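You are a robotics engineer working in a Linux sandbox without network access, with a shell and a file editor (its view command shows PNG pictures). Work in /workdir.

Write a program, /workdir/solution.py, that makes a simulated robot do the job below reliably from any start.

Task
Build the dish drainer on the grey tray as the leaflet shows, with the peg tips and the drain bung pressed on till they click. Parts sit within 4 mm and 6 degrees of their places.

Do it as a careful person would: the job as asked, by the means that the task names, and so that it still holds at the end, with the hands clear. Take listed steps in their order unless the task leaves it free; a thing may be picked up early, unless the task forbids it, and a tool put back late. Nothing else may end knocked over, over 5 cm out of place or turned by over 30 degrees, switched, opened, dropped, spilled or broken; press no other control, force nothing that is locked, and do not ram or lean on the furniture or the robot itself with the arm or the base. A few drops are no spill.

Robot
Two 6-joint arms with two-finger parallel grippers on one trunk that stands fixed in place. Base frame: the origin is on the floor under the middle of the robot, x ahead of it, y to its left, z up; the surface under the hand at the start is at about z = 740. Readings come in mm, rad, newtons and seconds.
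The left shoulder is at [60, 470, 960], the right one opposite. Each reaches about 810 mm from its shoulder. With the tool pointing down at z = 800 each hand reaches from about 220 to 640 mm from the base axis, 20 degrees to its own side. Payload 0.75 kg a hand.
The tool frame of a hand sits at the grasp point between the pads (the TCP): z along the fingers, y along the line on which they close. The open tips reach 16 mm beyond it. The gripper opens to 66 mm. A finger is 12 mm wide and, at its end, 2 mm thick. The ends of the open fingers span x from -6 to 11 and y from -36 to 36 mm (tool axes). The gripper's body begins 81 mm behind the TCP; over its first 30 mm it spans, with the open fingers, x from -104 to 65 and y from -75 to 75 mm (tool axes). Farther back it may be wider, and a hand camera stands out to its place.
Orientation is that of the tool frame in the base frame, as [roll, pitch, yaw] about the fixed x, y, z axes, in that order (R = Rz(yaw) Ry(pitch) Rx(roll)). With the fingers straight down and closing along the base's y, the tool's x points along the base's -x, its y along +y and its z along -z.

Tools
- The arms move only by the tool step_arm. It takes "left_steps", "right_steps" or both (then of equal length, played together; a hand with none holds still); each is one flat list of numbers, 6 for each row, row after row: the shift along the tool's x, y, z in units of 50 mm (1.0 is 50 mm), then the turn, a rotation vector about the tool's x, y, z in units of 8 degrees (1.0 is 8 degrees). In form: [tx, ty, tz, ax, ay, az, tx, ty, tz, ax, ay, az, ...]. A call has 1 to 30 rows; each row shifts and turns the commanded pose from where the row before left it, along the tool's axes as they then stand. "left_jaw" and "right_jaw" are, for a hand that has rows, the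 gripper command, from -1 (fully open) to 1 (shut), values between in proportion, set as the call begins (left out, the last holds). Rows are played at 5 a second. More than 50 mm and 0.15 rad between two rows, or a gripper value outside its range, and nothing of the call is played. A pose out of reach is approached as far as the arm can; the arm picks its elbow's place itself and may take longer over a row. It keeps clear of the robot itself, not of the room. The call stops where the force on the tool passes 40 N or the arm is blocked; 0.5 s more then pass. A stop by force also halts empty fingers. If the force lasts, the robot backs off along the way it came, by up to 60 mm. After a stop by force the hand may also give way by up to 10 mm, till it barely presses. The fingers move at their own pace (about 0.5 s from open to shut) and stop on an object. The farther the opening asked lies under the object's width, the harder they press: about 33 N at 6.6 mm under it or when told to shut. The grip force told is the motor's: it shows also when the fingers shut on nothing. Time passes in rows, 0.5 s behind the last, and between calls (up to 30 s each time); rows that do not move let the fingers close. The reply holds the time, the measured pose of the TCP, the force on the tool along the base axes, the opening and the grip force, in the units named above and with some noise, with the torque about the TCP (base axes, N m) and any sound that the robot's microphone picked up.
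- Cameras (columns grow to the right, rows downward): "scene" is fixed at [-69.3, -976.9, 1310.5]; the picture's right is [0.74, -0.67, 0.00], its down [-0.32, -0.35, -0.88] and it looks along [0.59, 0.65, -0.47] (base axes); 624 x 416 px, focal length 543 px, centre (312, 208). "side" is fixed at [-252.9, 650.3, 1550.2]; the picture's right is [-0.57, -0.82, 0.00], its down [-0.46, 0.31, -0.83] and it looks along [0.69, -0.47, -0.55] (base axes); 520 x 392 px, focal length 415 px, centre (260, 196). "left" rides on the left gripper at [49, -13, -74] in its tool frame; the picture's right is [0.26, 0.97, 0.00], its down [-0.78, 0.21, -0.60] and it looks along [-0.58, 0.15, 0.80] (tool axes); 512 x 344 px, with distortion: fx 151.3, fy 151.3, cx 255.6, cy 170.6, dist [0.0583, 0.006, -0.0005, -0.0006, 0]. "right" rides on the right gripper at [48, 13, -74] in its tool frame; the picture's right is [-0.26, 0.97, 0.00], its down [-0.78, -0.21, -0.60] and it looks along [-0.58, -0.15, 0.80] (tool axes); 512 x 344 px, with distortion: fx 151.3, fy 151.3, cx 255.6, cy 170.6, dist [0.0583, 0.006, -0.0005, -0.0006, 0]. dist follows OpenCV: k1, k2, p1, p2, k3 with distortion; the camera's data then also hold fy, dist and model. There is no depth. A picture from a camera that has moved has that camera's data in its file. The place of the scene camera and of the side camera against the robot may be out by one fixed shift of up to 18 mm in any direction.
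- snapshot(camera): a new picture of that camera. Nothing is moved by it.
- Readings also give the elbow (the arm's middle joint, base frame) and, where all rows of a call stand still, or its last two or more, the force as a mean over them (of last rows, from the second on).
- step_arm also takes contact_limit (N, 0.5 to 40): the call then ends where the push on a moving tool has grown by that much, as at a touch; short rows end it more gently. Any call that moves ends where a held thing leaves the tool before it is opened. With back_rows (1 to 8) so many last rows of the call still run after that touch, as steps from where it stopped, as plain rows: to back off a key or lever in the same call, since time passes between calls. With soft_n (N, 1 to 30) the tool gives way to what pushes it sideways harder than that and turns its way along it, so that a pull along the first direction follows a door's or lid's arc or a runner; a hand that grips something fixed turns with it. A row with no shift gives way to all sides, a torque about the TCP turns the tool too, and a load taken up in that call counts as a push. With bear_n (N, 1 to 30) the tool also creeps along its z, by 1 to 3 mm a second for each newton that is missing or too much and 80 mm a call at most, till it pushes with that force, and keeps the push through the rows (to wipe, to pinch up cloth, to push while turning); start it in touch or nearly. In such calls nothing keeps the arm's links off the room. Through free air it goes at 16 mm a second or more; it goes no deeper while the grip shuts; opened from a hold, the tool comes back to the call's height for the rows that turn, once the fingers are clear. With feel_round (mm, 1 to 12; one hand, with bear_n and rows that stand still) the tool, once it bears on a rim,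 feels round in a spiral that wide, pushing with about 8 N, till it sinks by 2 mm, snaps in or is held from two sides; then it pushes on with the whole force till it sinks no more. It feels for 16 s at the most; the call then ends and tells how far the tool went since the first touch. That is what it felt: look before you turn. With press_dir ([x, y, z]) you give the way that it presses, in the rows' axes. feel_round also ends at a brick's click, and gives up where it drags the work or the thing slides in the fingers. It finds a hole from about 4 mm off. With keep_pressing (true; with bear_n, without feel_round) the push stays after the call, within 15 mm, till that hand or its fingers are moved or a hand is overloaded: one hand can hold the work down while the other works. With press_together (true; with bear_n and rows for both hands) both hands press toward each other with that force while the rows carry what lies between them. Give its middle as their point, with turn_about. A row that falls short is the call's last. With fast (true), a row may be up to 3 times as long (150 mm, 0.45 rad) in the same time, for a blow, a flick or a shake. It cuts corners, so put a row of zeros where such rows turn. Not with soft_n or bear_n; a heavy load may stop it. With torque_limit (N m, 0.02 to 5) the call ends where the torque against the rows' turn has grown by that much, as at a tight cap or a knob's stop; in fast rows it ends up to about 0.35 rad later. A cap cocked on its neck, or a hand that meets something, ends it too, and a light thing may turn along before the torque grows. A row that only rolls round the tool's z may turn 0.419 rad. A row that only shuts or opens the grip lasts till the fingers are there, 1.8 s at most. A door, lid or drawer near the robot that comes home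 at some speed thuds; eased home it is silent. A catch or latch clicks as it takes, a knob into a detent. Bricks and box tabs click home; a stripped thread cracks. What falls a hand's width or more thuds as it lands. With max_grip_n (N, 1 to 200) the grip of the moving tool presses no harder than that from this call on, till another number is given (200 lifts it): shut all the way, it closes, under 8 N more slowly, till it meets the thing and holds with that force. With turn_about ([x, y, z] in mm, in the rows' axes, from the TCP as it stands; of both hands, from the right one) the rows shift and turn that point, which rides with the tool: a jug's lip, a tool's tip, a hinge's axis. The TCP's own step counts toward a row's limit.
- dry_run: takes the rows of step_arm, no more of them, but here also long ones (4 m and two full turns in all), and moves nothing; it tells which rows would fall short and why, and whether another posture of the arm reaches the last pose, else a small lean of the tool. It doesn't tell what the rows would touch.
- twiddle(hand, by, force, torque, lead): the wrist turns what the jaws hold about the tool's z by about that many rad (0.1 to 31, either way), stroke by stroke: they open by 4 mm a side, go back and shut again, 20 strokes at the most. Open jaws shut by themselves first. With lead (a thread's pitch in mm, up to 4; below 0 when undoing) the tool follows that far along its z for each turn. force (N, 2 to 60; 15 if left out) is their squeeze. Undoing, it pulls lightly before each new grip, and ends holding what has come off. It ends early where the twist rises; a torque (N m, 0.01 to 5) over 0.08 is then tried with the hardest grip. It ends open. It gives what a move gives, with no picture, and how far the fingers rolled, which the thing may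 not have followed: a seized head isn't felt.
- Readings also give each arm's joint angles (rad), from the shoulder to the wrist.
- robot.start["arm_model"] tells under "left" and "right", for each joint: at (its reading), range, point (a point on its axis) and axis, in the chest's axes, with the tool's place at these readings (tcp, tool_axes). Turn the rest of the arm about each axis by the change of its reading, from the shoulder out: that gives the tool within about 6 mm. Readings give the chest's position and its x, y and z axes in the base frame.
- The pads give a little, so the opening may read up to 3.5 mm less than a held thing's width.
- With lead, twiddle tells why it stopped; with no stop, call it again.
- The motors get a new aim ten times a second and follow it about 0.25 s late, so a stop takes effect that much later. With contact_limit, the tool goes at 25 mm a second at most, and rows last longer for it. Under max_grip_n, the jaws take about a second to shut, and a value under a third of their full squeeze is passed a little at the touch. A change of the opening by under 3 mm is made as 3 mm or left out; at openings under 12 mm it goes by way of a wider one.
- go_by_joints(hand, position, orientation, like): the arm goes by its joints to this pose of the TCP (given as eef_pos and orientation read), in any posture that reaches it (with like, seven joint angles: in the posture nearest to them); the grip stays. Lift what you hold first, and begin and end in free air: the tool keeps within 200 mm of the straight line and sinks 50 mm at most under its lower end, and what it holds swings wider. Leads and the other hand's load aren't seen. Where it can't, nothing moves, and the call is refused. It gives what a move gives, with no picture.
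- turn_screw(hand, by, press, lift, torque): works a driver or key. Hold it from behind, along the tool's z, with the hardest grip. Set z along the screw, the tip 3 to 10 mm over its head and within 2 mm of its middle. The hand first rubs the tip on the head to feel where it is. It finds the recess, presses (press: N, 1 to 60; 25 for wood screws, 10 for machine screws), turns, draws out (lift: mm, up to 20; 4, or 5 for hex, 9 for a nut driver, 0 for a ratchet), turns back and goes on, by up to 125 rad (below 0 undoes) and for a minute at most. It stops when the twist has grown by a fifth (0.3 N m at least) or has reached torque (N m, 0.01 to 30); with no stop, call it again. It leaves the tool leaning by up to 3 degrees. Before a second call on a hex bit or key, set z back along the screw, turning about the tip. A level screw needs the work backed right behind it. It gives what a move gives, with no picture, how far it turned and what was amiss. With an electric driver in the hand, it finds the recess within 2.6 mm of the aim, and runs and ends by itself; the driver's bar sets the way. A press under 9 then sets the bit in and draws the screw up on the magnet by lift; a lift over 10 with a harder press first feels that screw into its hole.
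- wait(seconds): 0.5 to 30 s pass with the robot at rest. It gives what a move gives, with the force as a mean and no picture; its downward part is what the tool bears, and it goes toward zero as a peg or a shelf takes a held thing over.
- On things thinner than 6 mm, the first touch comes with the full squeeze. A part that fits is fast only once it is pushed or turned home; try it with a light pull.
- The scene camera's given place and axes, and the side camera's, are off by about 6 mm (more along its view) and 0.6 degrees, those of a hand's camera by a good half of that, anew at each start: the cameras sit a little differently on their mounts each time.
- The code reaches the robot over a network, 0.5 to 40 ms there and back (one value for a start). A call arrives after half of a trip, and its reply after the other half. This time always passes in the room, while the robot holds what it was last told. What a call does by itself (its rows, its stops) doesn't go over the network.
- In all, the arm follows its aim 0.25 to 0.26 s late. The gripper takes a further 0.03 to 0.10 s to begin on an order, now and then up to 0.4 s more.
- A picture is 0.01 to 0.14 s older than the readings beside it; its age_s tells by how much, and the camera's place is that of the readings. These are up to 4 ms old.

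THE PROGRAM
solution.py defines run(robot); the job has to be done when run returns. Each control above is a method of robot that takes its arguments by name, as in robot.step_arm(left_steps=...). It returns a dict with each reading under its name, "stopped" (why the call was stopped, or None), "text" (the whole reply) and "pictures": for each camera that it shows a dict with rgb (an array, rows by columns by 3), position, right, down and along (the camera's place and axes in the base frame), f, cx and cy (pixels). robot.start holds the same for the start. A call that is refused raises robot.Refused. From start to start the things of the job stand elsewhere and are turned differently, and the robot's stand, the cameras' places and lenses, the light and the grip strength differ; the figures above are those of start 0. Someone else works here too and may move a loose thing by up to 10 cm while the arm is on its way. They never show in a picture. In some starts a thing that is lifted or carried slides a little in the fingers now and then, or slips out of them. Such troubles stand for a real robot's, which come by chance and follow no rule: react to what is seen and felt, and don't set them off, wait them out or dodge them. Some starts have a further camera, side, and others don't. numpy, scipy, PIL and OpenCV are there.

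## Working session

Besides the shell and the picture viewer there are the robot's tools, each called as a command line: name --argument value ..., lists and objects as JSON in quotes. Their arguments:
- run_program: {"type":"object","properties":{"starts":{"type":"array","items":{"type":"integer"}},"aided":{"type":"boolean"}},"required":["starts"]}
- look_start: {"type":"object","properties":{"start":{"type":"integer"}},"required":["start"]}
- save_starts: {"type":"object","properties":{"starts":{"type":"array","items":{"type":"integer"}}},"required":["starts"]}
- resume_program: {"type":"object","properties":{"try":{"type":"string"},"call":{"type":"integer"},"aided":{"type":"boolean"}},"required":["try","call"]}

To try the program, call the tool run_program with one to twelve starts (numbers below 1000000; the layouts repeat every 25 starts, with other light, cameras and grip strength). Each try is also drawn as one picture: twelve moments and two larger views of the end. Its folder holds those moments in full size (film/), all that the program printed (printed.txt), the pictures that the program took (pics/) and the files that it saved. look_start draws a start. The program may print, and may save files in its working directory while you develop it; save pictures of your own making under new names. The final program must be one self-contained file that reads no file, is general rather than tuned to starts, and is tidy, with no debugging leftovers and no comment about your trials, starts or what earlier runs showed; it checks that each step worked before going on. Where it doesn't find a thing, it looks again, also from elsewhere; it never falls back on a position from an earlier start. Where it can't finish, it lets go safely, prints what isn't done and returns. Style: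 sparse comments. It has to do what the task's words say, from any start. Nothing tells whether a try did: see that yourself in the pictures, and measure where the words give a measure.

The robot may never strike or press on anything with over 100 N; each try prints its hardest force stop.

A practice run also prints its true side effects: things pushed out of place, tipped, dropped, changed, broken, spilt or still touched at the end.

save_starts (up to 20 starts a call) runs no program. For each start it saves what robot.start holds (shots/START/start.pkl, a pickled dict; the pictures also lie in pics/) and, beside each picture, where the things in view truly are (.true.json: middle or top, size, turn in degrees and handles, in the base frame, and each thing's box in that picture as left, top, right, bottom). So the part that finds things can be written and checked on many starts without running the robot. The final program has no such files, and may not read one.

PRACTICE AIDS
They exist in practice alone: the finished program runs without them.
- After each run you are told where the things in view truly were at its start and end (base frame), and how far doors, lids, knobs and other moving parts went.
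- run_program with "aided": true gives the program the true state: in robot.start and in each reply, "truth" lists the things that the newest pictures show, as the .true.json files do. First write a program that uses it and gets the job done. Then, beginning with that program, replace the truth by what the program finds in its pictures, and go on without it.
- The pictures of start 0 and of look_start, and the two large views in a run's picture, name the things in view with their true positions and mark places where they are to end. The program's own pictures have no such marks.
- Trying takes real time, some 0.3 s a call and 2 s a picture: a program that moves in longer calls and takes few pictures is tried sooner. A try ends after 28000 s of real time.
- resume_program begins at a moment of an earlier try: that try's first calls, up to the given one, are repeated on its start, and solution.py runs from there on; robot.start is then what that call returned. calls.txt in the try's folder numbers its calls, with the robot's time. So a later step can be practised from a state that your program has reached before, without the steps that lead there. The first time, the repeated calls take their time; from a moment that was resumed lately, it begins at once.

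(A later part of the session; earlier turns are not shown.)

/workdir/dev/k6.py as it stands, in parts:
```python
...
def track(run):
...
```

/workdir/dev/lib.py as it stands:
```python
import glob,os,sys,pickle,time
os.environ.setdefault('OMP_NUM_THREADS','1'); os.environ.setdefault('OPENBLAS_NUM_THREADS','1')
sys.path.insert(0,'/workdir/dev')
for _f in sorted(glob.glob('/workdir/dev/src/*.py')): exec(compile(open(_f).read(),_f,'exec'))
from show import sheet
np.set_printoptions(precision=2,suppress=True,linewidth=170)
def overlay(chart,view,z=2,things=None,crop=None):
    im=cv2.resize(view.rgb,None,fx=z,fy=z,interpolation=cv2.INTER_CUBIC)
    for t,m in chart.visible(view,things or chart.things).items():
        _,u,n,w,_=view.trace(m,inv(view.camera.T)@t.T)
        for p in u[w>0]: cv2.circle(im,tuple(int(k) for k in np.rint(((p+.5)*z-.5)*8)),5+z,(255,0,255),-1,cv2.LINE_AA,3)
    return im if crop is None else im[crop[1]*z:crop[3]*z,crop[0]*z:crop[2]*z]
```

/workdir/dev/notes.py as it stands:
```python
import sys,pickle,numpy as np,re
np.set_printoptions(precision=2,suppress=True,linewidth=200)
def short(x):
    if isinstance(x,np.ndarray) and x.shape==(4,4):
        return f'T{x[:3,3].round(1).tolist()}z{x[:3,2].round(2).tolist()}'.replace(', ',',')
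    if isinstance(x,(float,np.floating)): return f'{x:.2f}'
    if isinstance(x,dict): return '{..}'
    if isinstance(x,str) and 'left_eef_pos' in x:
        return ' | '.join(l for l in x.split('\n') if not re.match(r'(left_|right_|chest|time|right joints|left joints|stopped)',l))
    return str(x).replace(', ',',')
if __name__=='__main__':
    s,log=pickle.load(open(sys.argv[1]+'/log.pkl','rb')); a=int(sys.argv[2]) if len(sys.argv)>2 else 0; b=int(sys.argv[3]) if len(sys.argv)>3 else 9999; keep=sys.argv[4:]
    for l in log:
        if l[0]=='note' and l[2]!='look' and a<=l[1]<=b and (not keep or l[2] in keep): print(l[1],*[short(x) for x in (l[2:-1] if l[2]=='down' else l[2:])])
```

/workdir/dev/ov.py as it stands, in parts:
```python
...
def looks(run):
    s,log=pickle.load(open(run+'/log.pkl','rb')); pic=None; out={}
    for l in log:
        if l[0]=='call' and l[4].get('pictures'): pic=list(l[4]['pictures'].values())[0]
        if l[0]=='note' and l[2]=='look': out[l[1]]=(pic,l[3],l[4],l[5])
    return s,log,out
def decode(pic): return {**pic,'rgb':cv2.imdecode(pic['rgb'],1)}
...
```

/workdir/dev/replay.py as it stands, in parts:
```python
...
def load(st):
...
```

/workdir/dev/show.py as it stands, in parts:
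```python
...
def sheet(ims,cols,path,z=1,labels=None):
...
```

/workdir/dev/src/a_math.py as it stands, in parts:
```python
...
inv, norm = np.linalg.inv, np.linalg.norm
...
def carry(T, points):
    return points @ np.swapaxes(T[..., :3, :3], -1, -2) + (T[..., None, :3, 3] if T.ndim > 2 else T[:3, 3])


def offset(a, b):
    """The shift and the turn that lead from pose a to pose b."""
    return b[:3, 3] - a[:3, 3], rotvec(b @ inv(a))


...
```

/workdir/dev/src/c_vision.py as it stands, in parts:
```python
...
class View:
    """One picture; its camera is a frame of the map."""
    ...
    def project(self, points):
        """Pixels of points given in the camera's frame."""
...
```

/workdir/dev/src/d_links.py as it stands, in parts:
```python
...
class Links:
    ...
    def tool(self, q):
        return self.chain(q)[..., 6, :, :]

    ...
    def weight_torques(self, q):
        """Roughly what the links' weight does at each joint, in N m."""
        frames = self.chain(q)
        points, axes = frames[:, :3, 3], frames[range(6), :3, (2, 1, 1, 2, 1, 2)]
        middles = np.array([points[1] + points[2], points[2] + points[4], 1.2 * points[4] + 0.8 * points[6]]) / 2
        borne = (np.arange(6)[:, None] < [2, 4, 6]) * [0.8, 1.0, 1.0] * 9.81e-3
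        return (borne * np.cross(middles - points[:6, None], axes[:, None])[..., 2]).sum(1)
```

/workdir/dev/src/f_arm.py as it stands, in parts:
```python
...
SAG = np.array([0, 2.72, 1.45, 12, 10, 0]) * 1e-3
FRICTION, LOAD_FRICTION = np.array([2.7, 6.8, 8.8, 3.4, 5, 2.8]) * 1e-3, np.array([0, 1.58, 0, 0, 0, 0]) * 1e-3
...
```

```bash
cd /workdir && python - <<'E'
import pickle,numpy as np
np.set_printoptions(precision=2,suppress=True,linewidth=200)
for m in 'ABCDF':
  for st in (0,14,15,12):
    s,log=pickle.load(open(f'runs/008_start{st}/log.pkl','rb'))
    E=np.array([l[4] for l in log if l[0]=='note' and l[2]=='noise' and l[3]==m])
    print(m,st,'mean',E.mean(0),'sd',E.std(0,ddof=1))
E
python dev/notes.py runs/008_start14 0 999 bear lifted hover near push relaxed released error| cut -c1-200;  python dev/notes.py runs/008_start12 150 999 lifted hover near push relaxed released error| cut -c1-200
```

```text
A 0 mean [ 0.13  0.01 -0.94 -3.05 -0.73  1.48] sd [0.74 0.39 0.75 1.29 2.17 1.67]
A 14 mean [-0.12  0.44 -0.44 -1.73 -1.51  1.75] sd [0.56 0.47 0.37 1.75 1.43 2.44]
A 15 mean [ 0.62 -0.61  0.37  2.17 -3.65 -0.27] sd [0.72 0.99 0.61 0.74 1.76 1.65]
A 12 mean [ 0.94 -0.09 -1.86 -1.73 -0.14 -0.4 ] sd [0.81 0.68 0.89 3.   1.68 2.61]
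B 0 mean [ 0.49 -0.29  0.44 -1.57 -4.01  2.54] sd [0.24 0.36 0.23 2.04 1.5  0.97]
B 14 mean [ 0.13  0.33 -0.25  1.42 -1.43  2.17] sd [0.31 0.26 0.45 0.95 1.7  2.64]
B 15 mean [ 0.51  0.01  0.55  2.32 -4.77  1.32] sd [0.26 0.3  0.33 0.89 0.87 2.23]
B 12 mean [ 0.55 -0.33 -0.59 -2.14 -0.35 -1.26] sd [0.19 0.32 0.3  2.26 1.52 2.27]
C 0 mean [ 0.65 -2.24 -2.91  0.24  1.46  0.97] sd [0.4  1.36 1.4  2.03 2.44 2.08]
C 14 mean [ 2.53  1.57 -2.27 -1.16  2.52  2.16] sd [1.38 0.69 1.13 1.58 2.32 1.29]
C 15 mean [ 0.45  1.62 -1.2   0.92 -1.51  0.29] sd [0.39 0.72 0.51 1.42 2.   2.09]
C 12 mean [ 4.53 -0.95 -1.82 -7.68 -4.1   2.08] sd [2.16 0.44 0.74 2.77 1.19 2.84]
D 0 mean [ 1.84 -3.79 -2.63  2.6   3.32  1.99] sd [0.82 0.45 0.9  2.23 2.27 1.9 ]
D 14 mean [ 4.62  2.52 -3.11 -3.04 -0.28 -1.42] sd [0.63 0.54 0.54 1.89 2.56 2.76]
D 15 mean [ 0.25  3.4  -1.79 -0.38  0.81  2.15] sd [0.94 1.14 1.06 1.54 2.66 2.82]
D 12 mean [ 8.25 -1.81 -2.65 -9.75 -5.19  9.45] sd [0.49 0.36 0.49 2.1  2.68 2.81]
F 0 mean [-0.43 -0.89 -2.44  0.55  0.89 -1.7 ] sd [0.17 0.08 0.47 0.19 1.18 0.08]
F 14 mean [-0.11  0.16 -2.16 -0.6   3.6   2.1 ] sd [0.18 0.23 0.46 0.94 1.12 0.19]
F 15 mean [-0.34 -0.43 -1.74 -0.15  1.47 -0.94] sd [0.16 0.18 0.56 0.81 0.96 0.13]
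F 12 mean [ 0.2  -0.26 -1.99 -3.01 -0.54  2.62] sd [0.13 0.26 0.5  0.26 0.98 0.4 ]
86 bear [5.2,1.7,-4.1,-5.2,-1.7,-3.3] [5.2,2.0,-5.1,-5.0,-1.9,-3.2] None 
89 bear [0.8,-0.6,-0.8,-3.0,-3.6,-3.9] [0.7,-0.4,-1.3,-2.9,-3.6,-3.9] None 
92 bear [0.3,-0.0,-0.9,-3.7,-3.5,2.1] [0.4,-0.1,-2.6,-3.7,-3.5,2.0] None 
95 bear [-0.5,-0.4,0.1,-0.3,-2.9,-1.2] [-0.3,-0.4,-1.4,-0.1,-2.9,-3.0] None 
177 lifted tip [-0.6,0.7,1.3,4.8,-3.4,-4.0] 12.00 12.00 0 T[5.4,0.0,22.2]z[-0.26,0.0,-0.97]
186 hover tip [-0.2,0.5,29.3,0.9,0.8,3.1] 0
188 near [0.9,1.5,14.4,15.7,-9.1,4.2]
189 near [0.9,-0.3,13.4,0.5,-1.0,3.4]
190 near [1.0,-0.6,13.2,-3.2,-0.1,1.1]
191 near [0.4,-1.2,12.1,-4.8,1.3,-1.0]
192 near [0.0,-0.1,12.6,-1.8,-3.0,-2.3]
193 push 0 [0.1,-0.2,8.4,-1.9,-3.1,-2.4] [-0.4,-0.8,2.1] 18.50 None 
194 push 0 [0.9,0.9,6.9,5.0,-8.6,-1.3] [0.7,1.0,4.7] 18.50 None 
195 push 4 [-0.9,-0.6,3.6,0.2,-1.1,-0.9] [0.0,0.6,7.0] 18.50 None 
197 push 8 [-2.3,-2.8,1.1,-4.9,-2.8,2.7] [-3.1,-3.6,12.8] 18.50 None 
198 push 12 [-3.1,-3.8,-3.5,-12.0,6.8,-2.0] [-1.7,-1.4,15.8] 18.50 None heard: snap
199 push 16 [-2.3,-2.5,-4.3,-5.9,2.7,-3.6] [1.7,2.9,23.3] 18.70 None 
201 push 20 [-3.6,-3.9,-6.5,-10.2,6.5,-3.6] [0.8,1.2,25.0] 18.50 None 
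202 push 25 [-5.7,-5.8,-12.3,-19.8,16.5,-1.5] [-0.8,-1.3,25.6] 18.50 None 
203 push 30 [-12.4,-14.6,-40.0,-60.7,47.4,-1.2] [0.5,0.8,20.8] 13.00 None 
204 push 30 [-11.4,-13.7,-64.6,-53.1,42.2,-0.4] [1.4,2.1,20.6] 7.80 None 
206 relaxed [-11.8,-12.9,-64.1,-47.4,37.1,-0.5] 0
209 released tip [-10.8,-13.0,-63.9,-44.7,36.7,-0.1] 0
225 error Traceback (most recent call last):
  File "solution.py",line 1434,in attempt
    try: f(*a)
         ~^^^^
  File "solution.py",line 1442,in job
    fetch(w,t,SimpleNamespace(arm=w.right,tool=tools[i],grip=GRIPS[t.kind][i])); attempt(show,w,t); press(w,t,parent,seat,travel)
    ~~~~~^^^^^^^^^^^^^^^^^^^^^^^^^^^^^^^^^^^^^^^^^^^^^^^^^^^^^^^^^^^^^^^^^^^^^^
  File "solution.py",line 1389,in fetch
    w.travel(arm,t.T@rel@BACK,p.grip.opening); t.loosen([2,2,.3,.005,.005,.002]); w.look(arm,t)
    ~~~~~~~~^^^^^^^^^^^^^^^^^^^^^^^^^^^^^^^^^
  File "solution.py",line 1261,in travel
    raise Setback('no clear way')
<run_path>.Setback: no clear way

181 lifted tip [-1.0,0.7,-1.0,0.9,0.6,-4.1] 12.40 12.40 0 T[3.1,-0.0,20.8]z[-0.26,0.0,-0.97]
190 hover tip [-0.3,-0.4,27.2,-0.5,-1.6,4.7] 0
192 near [0.5,0.8,12.0,24.7,-11.6,4.4]
193 near [1.6,-1.3,12.9,-1.9,5.9,-0.3]
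194 near [1.5,-1.6,11.9,-1.2,1.1,-0.9]
195 near [1.3,-1.7,12.8,-3.1,4.3,-2.1]
196 near [0.3,-0.7,11.8,1.2,1.9,-2.6]
197 push 0 [0.6,-0.0,7.3,2.6,0.9,-3.4] [0.8,2.0,3.6] 18.80 None 
198 push 0 [1.1,0.4,5.6,6.4,-3.6,2.2] [0.3,0.6,5.5] 18.80 None 
199 push 4 [0.8,-0.3,2.5,2.5,-0.6,1.3] [0.7,1.0,8.0] 18.80 None 
201 push 8 [0.4,-1.9,0.4,0.7,1.3,1.7] [-1.8,-2.6,13.2] 18.40 None 
202 push 12 [0.0,-2.9,-4.2,-5.1,3.1,1.2] [3.1,3.8,18.5] 18.40 None heard: snap
203 push 16 [0.1,-2.9,-5.7,-3.1,1.9,0.7] [1.8,2.3,24.0] 18.40 None 
205 push 20 [-1.2,-3.8,-6.6,-2.5,4.2,0.1] [0.9,0.6,25.0] 18.40 None 
206 push 25 [-2.6,-5.7,-8.3,-12.1,9.1,1.5] [-0.4,-0.4,28.7] 18.40 None 
207 push 30 [-5.6,-10.9,-23.0,-39.1,26.8,0.1] [0.7,-0.3,29.6] 16.40 None 
208 push 30 [-9.1,-13.9,-49.7,-57.1,42.5,1.7] [1.2,2.4,22.0] 10.80 None 
210 relaxed [-10.4,-12.8,-48.9,-56.7,42.2,3.3] 0
213 released tip [-8.6,-14.2,-49.0,-58.2,41.2,3.8] 0
238 lifted bung [-0.9,0.8,-0.5,7.7,13.5,-4.6] 13.20 13.20 0 T[-1.7,0.0,18.2]z[-0.0,0.0,-1.0]
247 hover bung [-1.1,0.2,23.0,-3.0,1.8,-3.3] 0
249 near [-0.5,-0.6,8.4,-2.1,-31.0,-0.0]
250 near [-1.0,-1.2,10.2,-5.4,1.7,4.5]
251 near [-1.6,-1.5,9.3,-3.9,5.8,3.4]
252 near [-0.2,-0.7,10.1,0.3,0.9,2.3]
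253 near [-1.4,-1.4,9.6,-3.5,5.9,3.5]
254 push 0 [-1.0,-1.5,4.7,-4.3,5.8,2.8] [1.3,0.2,2.1] 22.80 None 
255 push 0 [0.2,-1.4,3.6,-3.1,0.8,1.5] [-2.3,-0.8,12.1] 22.80 None 
256 push 4 [0.0,-1.4,2.8,-2.9,-1.0,2.2] [-2.0,-0.6,15.8] 22.80 None 
258 push 8 [-0.3,-1.3,1.1,-1.2,-4.8,1.0] [-1.9,-0.6,18.7] 22.80 None 
259 push 12 [-2.5,-1.0,-4.5,-2.2,3.5,2.5] [0.8,0.4,17.3] 22.80 None 
260 push 16 [-1.9,-1.2,-6.1,-1.7,0.3,2.1] [-1.4,0.3,24.7] 22.40 None 
262 push 20 [-1.5,-0.9,-7.3,-0.8,-3.4,1.6] [-1.4,0.3,28.0] 22.40 None 
263 push 25 [-1.3,-1.0,-7.6,-0.5,-5.3,3.3] [0.2,-0.0,37.4] 22.40 None 
264 push 30 [-1.5,-0.8,-7.0,-0.7,-3.6,1.7] [-1.2,0.3,7.8] 22.40 stopped in row 2 (right hand): the force on the tool passed its limit at 41 N (the readings are from after the stop); the commanded pose
266 relaxed [14.6,2.4,17.7,8.0,-67.8,4.6] 0
269 released bung [15.6,2.0,18.4,8.9,-69.3,3.8] 0
```

```bash
cd /workdir && python - <<'E'
import sys; sys.path.insert(0,'dev')
from ov import *
s,log,L=looks('runs/008_start12')
print(np.array([l[4] for l in log if l[0]=='note' and l[2]=='noise' and l[3] in 'ACD'])[:,:3].T)
print([(l[1],l[4]['right_width'],l[4]['right_finger_force']) for l in log if l[0]=='call' and 'right_width' in l[4] and 174<l[1]<200])
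ims=[];lab=[]
for st in (12,15):
  s,log,L=looks(f'runs/008_start{st}')
  for l in log:
    if l[0]=='note' and l[2] in('closeup','shown') and l[3] in('tip','bung'):
        pic,hand,S,_=L[l[1]]; v=View(decode(pic),SimpleNamespace(T=S['arms'][hand]['camera']))
        t=S['things'][l[4]] if l[2]=='closeup' else S['things'][S['arms']['right']['held']]
        u=v.project(carry(inv(v.camera.T)@t[1],np.array([0,0,10.])))
        if l[2]=='closeup' and l[1]>200: continue
        ims.append(cv2.getRectSubPix(v.rgb,(76,76),tuple(map(float,u)))); lab.append(f'{st} {l[1]}')
sheet(ims,7,'dev/v/a.png',z=3.5,labels=lab)
E
```

```text
[[-0.5  0.1  1.4  1.4  0.8  0.8  1.7  1.8  1.5  2.3  3.2  3.8  5.1  6.   7.1  7.2  8.1  7.6  7.9  8.   8.3  8.3  8.6  9.2]
 [ 0.8  1.  -0.4 -0.8 -0.  -0.7 -0.6 -0.  -0.6 -0.3 -0.8 -0.7 -1.2 -1.3 -1.7 -1.  -1.9 -1.3 -1.7 -1.5 -1.7 -2.  -1.9 -2.5]
 [-0.8 -0.9 -1.8 -2.  -2.  -3.7 -2.1 -1.6 -1.6 -1.  -0.7 -1.6 -2.4 -2.1 -2.3 -2.9 -2.7 -2.2 -2.8 -1.7 -2.6 -3.  -3.1 -3.1]]
[(176, 36.0, 0.0), (178, 12.4, 28.6), (180, 12.4, 28.9), (182, 12.4, 29.1), (183, 12.4, 29.1), (184, 12.4, 29.0), (186, 12.4, 29.3), (188, 12.4, 28.6), (189, 12.4, 29.2), (191, 18.0, 29.0), (193, 18.8, 29.1), (194, 18.8, 28.7), (195, 18.8, 29.3), (196, 18.8, 29.3), (197, 18.8, 28.6), (198, 18.8, 29.2), (199, 18.8, 28.9)]
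```

View /workdir/dev/v/a.png

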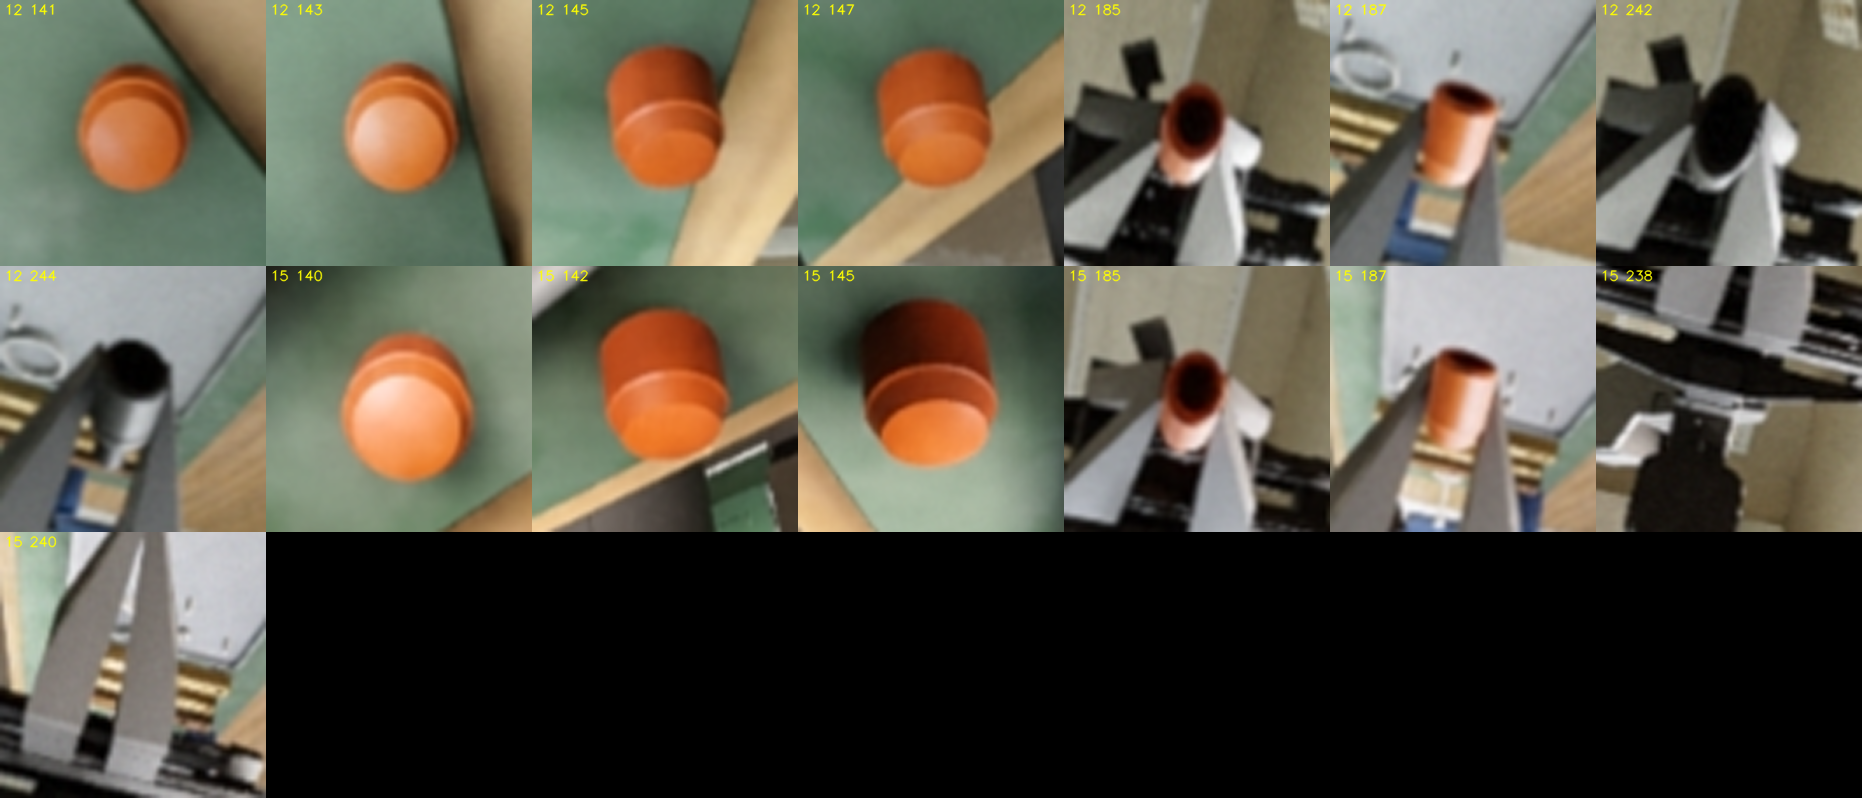

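```bash
cd /workdir && python - <<'E'
import sys; sys.path.insert(0,'dev')
from k6 import *
for run in ('007_start5','008_start12','008_start0'):
  t=[a for a in track('runs/'+run) if a.h=='right']; print(run); rows=0; out=[]
  for a in t:
    rows+=len(a.path)-1
    d=np.diff(a.path,axis=0); d=d[np.abs(d).max(1)>1e-5]
    if len(d)>=6 and np.abs(a.path[-1]-a.path[0])[:3].max()>.1:
        load=a.L.weight_torques(a.q); pred=a.aim+SAG*load-(FRICTION+LOAD_FRICTION*np.abs(load))*np.tanh(d[-1]/7e-4)
        e=offset(a.L.tool(pred),a.L.tool(a.q)); out.append(f'{a.n}/{rows}:{e[0].round(1)}')
  print(*out)
E
```

```text
007_start5
7/13:[ 0.1  0.6 -1.3] 8/26:[-0.3  0.2 -0.2] 10/33:[ 0.1 -0.1 -0. ] 12/45:[0.1 0.1 0. ] 14/56:[ 0.7 -0.  -1.7] 16/77:[ 0.8 -0.8 -1.4] 18/88:[-0.2  0.3 -1.8] 20/100:[ 0.4  0.2 -1. ] 22/109:[-0.5 -0.5 -1.7] 24/120:[ 0.5 -0.5 -1.8] 36/133:[ 0.2 -1.5 -0.3] 38/140:[ 5.  -0.7  1.6] 42/149:[-4.6 -0.3 -4.3] 44/169:[ 0.4 -0.7 -1.7] 61/240:[ 0.   0.8 -1. ] 63/247:[7.2 0.2 2.2] 67/256:[-3.1 -0.3 -3.8] 69/278:[-0.4 -0.6 -1.2] 82/322:[ 0.7 -1.4 -2.7] 84/342:[ 1.6  1.4 -1. ] 90/358:[-3.8  1.2 -4.8] 92/378:[-0.1 -0.1 -2. ] 109/449:[ 0.3  0.3 -0.7] 111/456:[ 1.7 -1.7 -0.8] 117/477:[-0.5  0.8 -0.3] 132/527:[ 0.3  0.5 -1.3] 134/540:[ 1.2 -0.  -0.7] 136/547:[ 1.3 -2.3 -1.4] 142/573:[-1.2  0.7 -0.7] 157/622:[-0.4 -0.  -1.5] 159/636:[ 0.  -0.2 -1.4] 161/643:[-0.2  0.1 -0.5] 167/670:[-1.   0.4 -1.6] 179/711:[-0.7  0.4 -2.5] 181/727:[-0.6 -0.4 -2.1]
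008_start12
7/12:[ 0.3  0.8 -0.7] 8/25:[-0.3  0.3 -1.2] 10/32:[ 1.   0.  -1.7] 12/44:[ 1.2  1.1 -1.1] 14/55:[ 0.2 -0.5  0. ] 16/76:[ 1.  -0.4  0.6] 18/87:[-0.   0.6 -0.3] 20/99:[ 0.1  0.4 -0.7] 22/108:[-0.4 -0.3 -0.5] 24/119:[0.1 0.5 0.4] 36/133:[ 0.6  0.6 -0.8] 106/431:[ 0.1 -0.  -1.4] 139/531:[ 0.8 -0.1 -0.7] 140/541:[ 1.6 -2.1 -0.1] 144/564:[ 1.5 -0.7 -0.1] 146/572:[ 0.2 -1.5 -1.2] 148/599:[ 0.1 -0.   0.3] 150/629:[ 0.7 -0.9 -1.3] 151/640:[ 0.5 -1.4  0. ] 153/670:[ 0.5 -0.6 -0. ] 154/692:[-0.  -0.2 -0.5] 156/702:[ 0.  -0.6  0. ] 158/732:[ 2.9 -1.7 19.2] 163/761:[ 0.7  0.4 -1.8] 165/789:[ 0.9 -1.7 -1.4] 167/819:[ 0.5  0.7 -0.5] 168/828:[ 0.9 -0.1 -1.6] 170/858:[-1.   0.2 -1.1] 171/877:[ 1.4 -0.7 -0.6] 173/907:[ 1.6 -1.   0. ] 174/921:[ 1.2 -1.3 -1.9] 176/928:[ 1.5  0.3 -1.5] 180/937:[ 1.3 -2.5 -1.5] 182/949:[ 1.7 -0.3  0.5] 189/963:[ 0.9 -1.  -1.7] 212/1043:[-0.8  1.2 -0.1] 215/1050:[ 0.1 -0.6 -1.9] 219/1087:[-0.9  0.4 -1.3] 221/1117:[ 0.7 -0.2  0.4] 222/1132:[ 0.8 -0.4 -0.9] 224/1162:[ 1.1 -0.1 -1.3] 225/1184:[-0.1  1.  -1.4] 227/1214:[ 1.5 -0.2 -0.7] 228/1237:[ 0.7 -0.8 -0.9] 230/1267:[-0.8  0.5 -1.7] 231/1278:[ 3.  -1.7  8.7] 233/1285:[-0.2  1.  -0.2] 237/1294:[-2.1  1.8 -1.3] 239/1324:[-1.  -0.1 -2.3] 246/1346:[-0.6 -0.2 -1.6] 268/1422:[2.6 0.3 8.3] 275/1455:[-1.4 -0.3 -1.8] 277/1485:[-0.7 -0.3 -1.3] 280/1517:[-0.6  0.  -0.3] 281/1529:[ 4.2 -0.7  1. ] 283/1559:[-1.1 -0.4 -1.1] 284/1583:[ 0.7 -0.6 -1. ]
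008_start0
7/11:[-0.9  0.2  0.5] 8/24:[-1.2  0.8 -1.5] 10/31:[-1.4 -0.3 -0.5] 12/43:[ 0.3  0.4 -0.1] 14/54:[-0.5  0.5  0.3] 16/75:[-1.2 -0.2 -0.2] 18/86:[-0.4  0.4 -0.7] 20/98:[-0.1  0.6 -0.9] 22/107:[-0.6 -0.5 -1. ] 24/118:[-2.1  1.2 -1.8] 36/132:[-2.8 -0.2 -1.4] 106/430:[-1.   0.7 -0.1] 139/530:[ 0.5 -2.   1.7] 144/559:[ 2.8  2.2 13.4] 146/566:[-0.6 -1.2 -1.3] 148/596:[-2.6 -0.  -0.6] 152/633:[-1.4 -2.2  0.7] 155/666:[-1.5 -0.8  0.6] 159/693:[-1.9  0.7  1. ] 161/721:[-3.5 -1.4 -0.2] 163/751:[-2.5  0.3 -3.2] 164/760:[-1.9  0.1  0.6] 166/790:[-1.4 -1.5 -0.9] 167/810:[-0.3 -2.   1.7] 169/837:[-1.2 -0.9  2.4] 171/854:[ 0.4 -0.9  0.3] 173/884:[-3.4  0.2  1.8] 176/912:[-2.2 -1.9  1.2] 178/919:[-1.6 -2.  -1. ] 182/928:[-5.  -4.3 -3.5] 184/953:[ -1.2  -0.9 -18. ] 191/970:[1.5 3.3 7.8] 192/999:[ 4.8  3.3 -0.2] 194/1006:[9.3 1.8 2.7] 198/1015:[3.8 4.3 1.1] 200/1041:[-1.5  0.1 15.3] 207/1065:[4.8 5.5 7.2] 230/1145:[3.5 5.2 7.4] 237/1178:[-4.6  0.6 -4.6] 239/1208:[-0.4 -0.6  1.2] 242/1219:[-1.3 -1.3 -0.6] 244/1249:[-1.4 -1.2 -0.7] 245/1275:[-5.6  1.8 -3. ]
```

```bash
cd /workdir && wc -l dev/src/*.py dev/exp/*.py dev/*.py && ls runs
```

```text
    72 dev/src/a_math.py
   209 dev/src/b_shapes.py
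   331 dev/src/c_vision.py
    79 dev/src/d_links.py
    87 dev/src/e_find.py
   129 dev/src/f_arm.py
    31 dev/src/g_solid.py
   108 dev/src/h_world.py
   186 dev/src/i_plan.py
    49 dev/src/j_moves.py
    65 dev/exp/e1.py
    92 dev/exp/e2.py
    34 dev/exp/id1.py
    49 dev/exp/log.py
    15 dev/exp/survey1.py
    65 dev/ba.py
     4 dev/build.py
     7 dev/c1.py
   178 dev/core0.py
     9 dev/f1.py
    11 dev/f2.py
    24 dev/f3.py
    35 dev/k1.py
    21 dev/k2.py
     8 dev/k3.py
     7 dev/k4.py
    18 dev/k5.py
    38 dev/k6.py
    38 dev/kin0.py
    12 dev/lib.py
    14 dev/notes.py
    22 dev/ov.py
    47 dev/p1.py
    18 dev/replay.py
    11 dev/show.py
    21 dev/t1.py
    49 dev/t2.py
    34 dev/t3.py
  2227 total
003_start0
004_start0
004_start3
004_start5
005_start0
005_start1
005_start2
005_start3
005_start5
005_start9
006_start0
006_start1
006_start10
006_start12
006_start13
006_start16
006_start17
006_start18
006_start19
006_start21
006_start24
006_start7
007_start0
007_start15
007_start5
008_start0
008_start12
008_start14
008_start15
```

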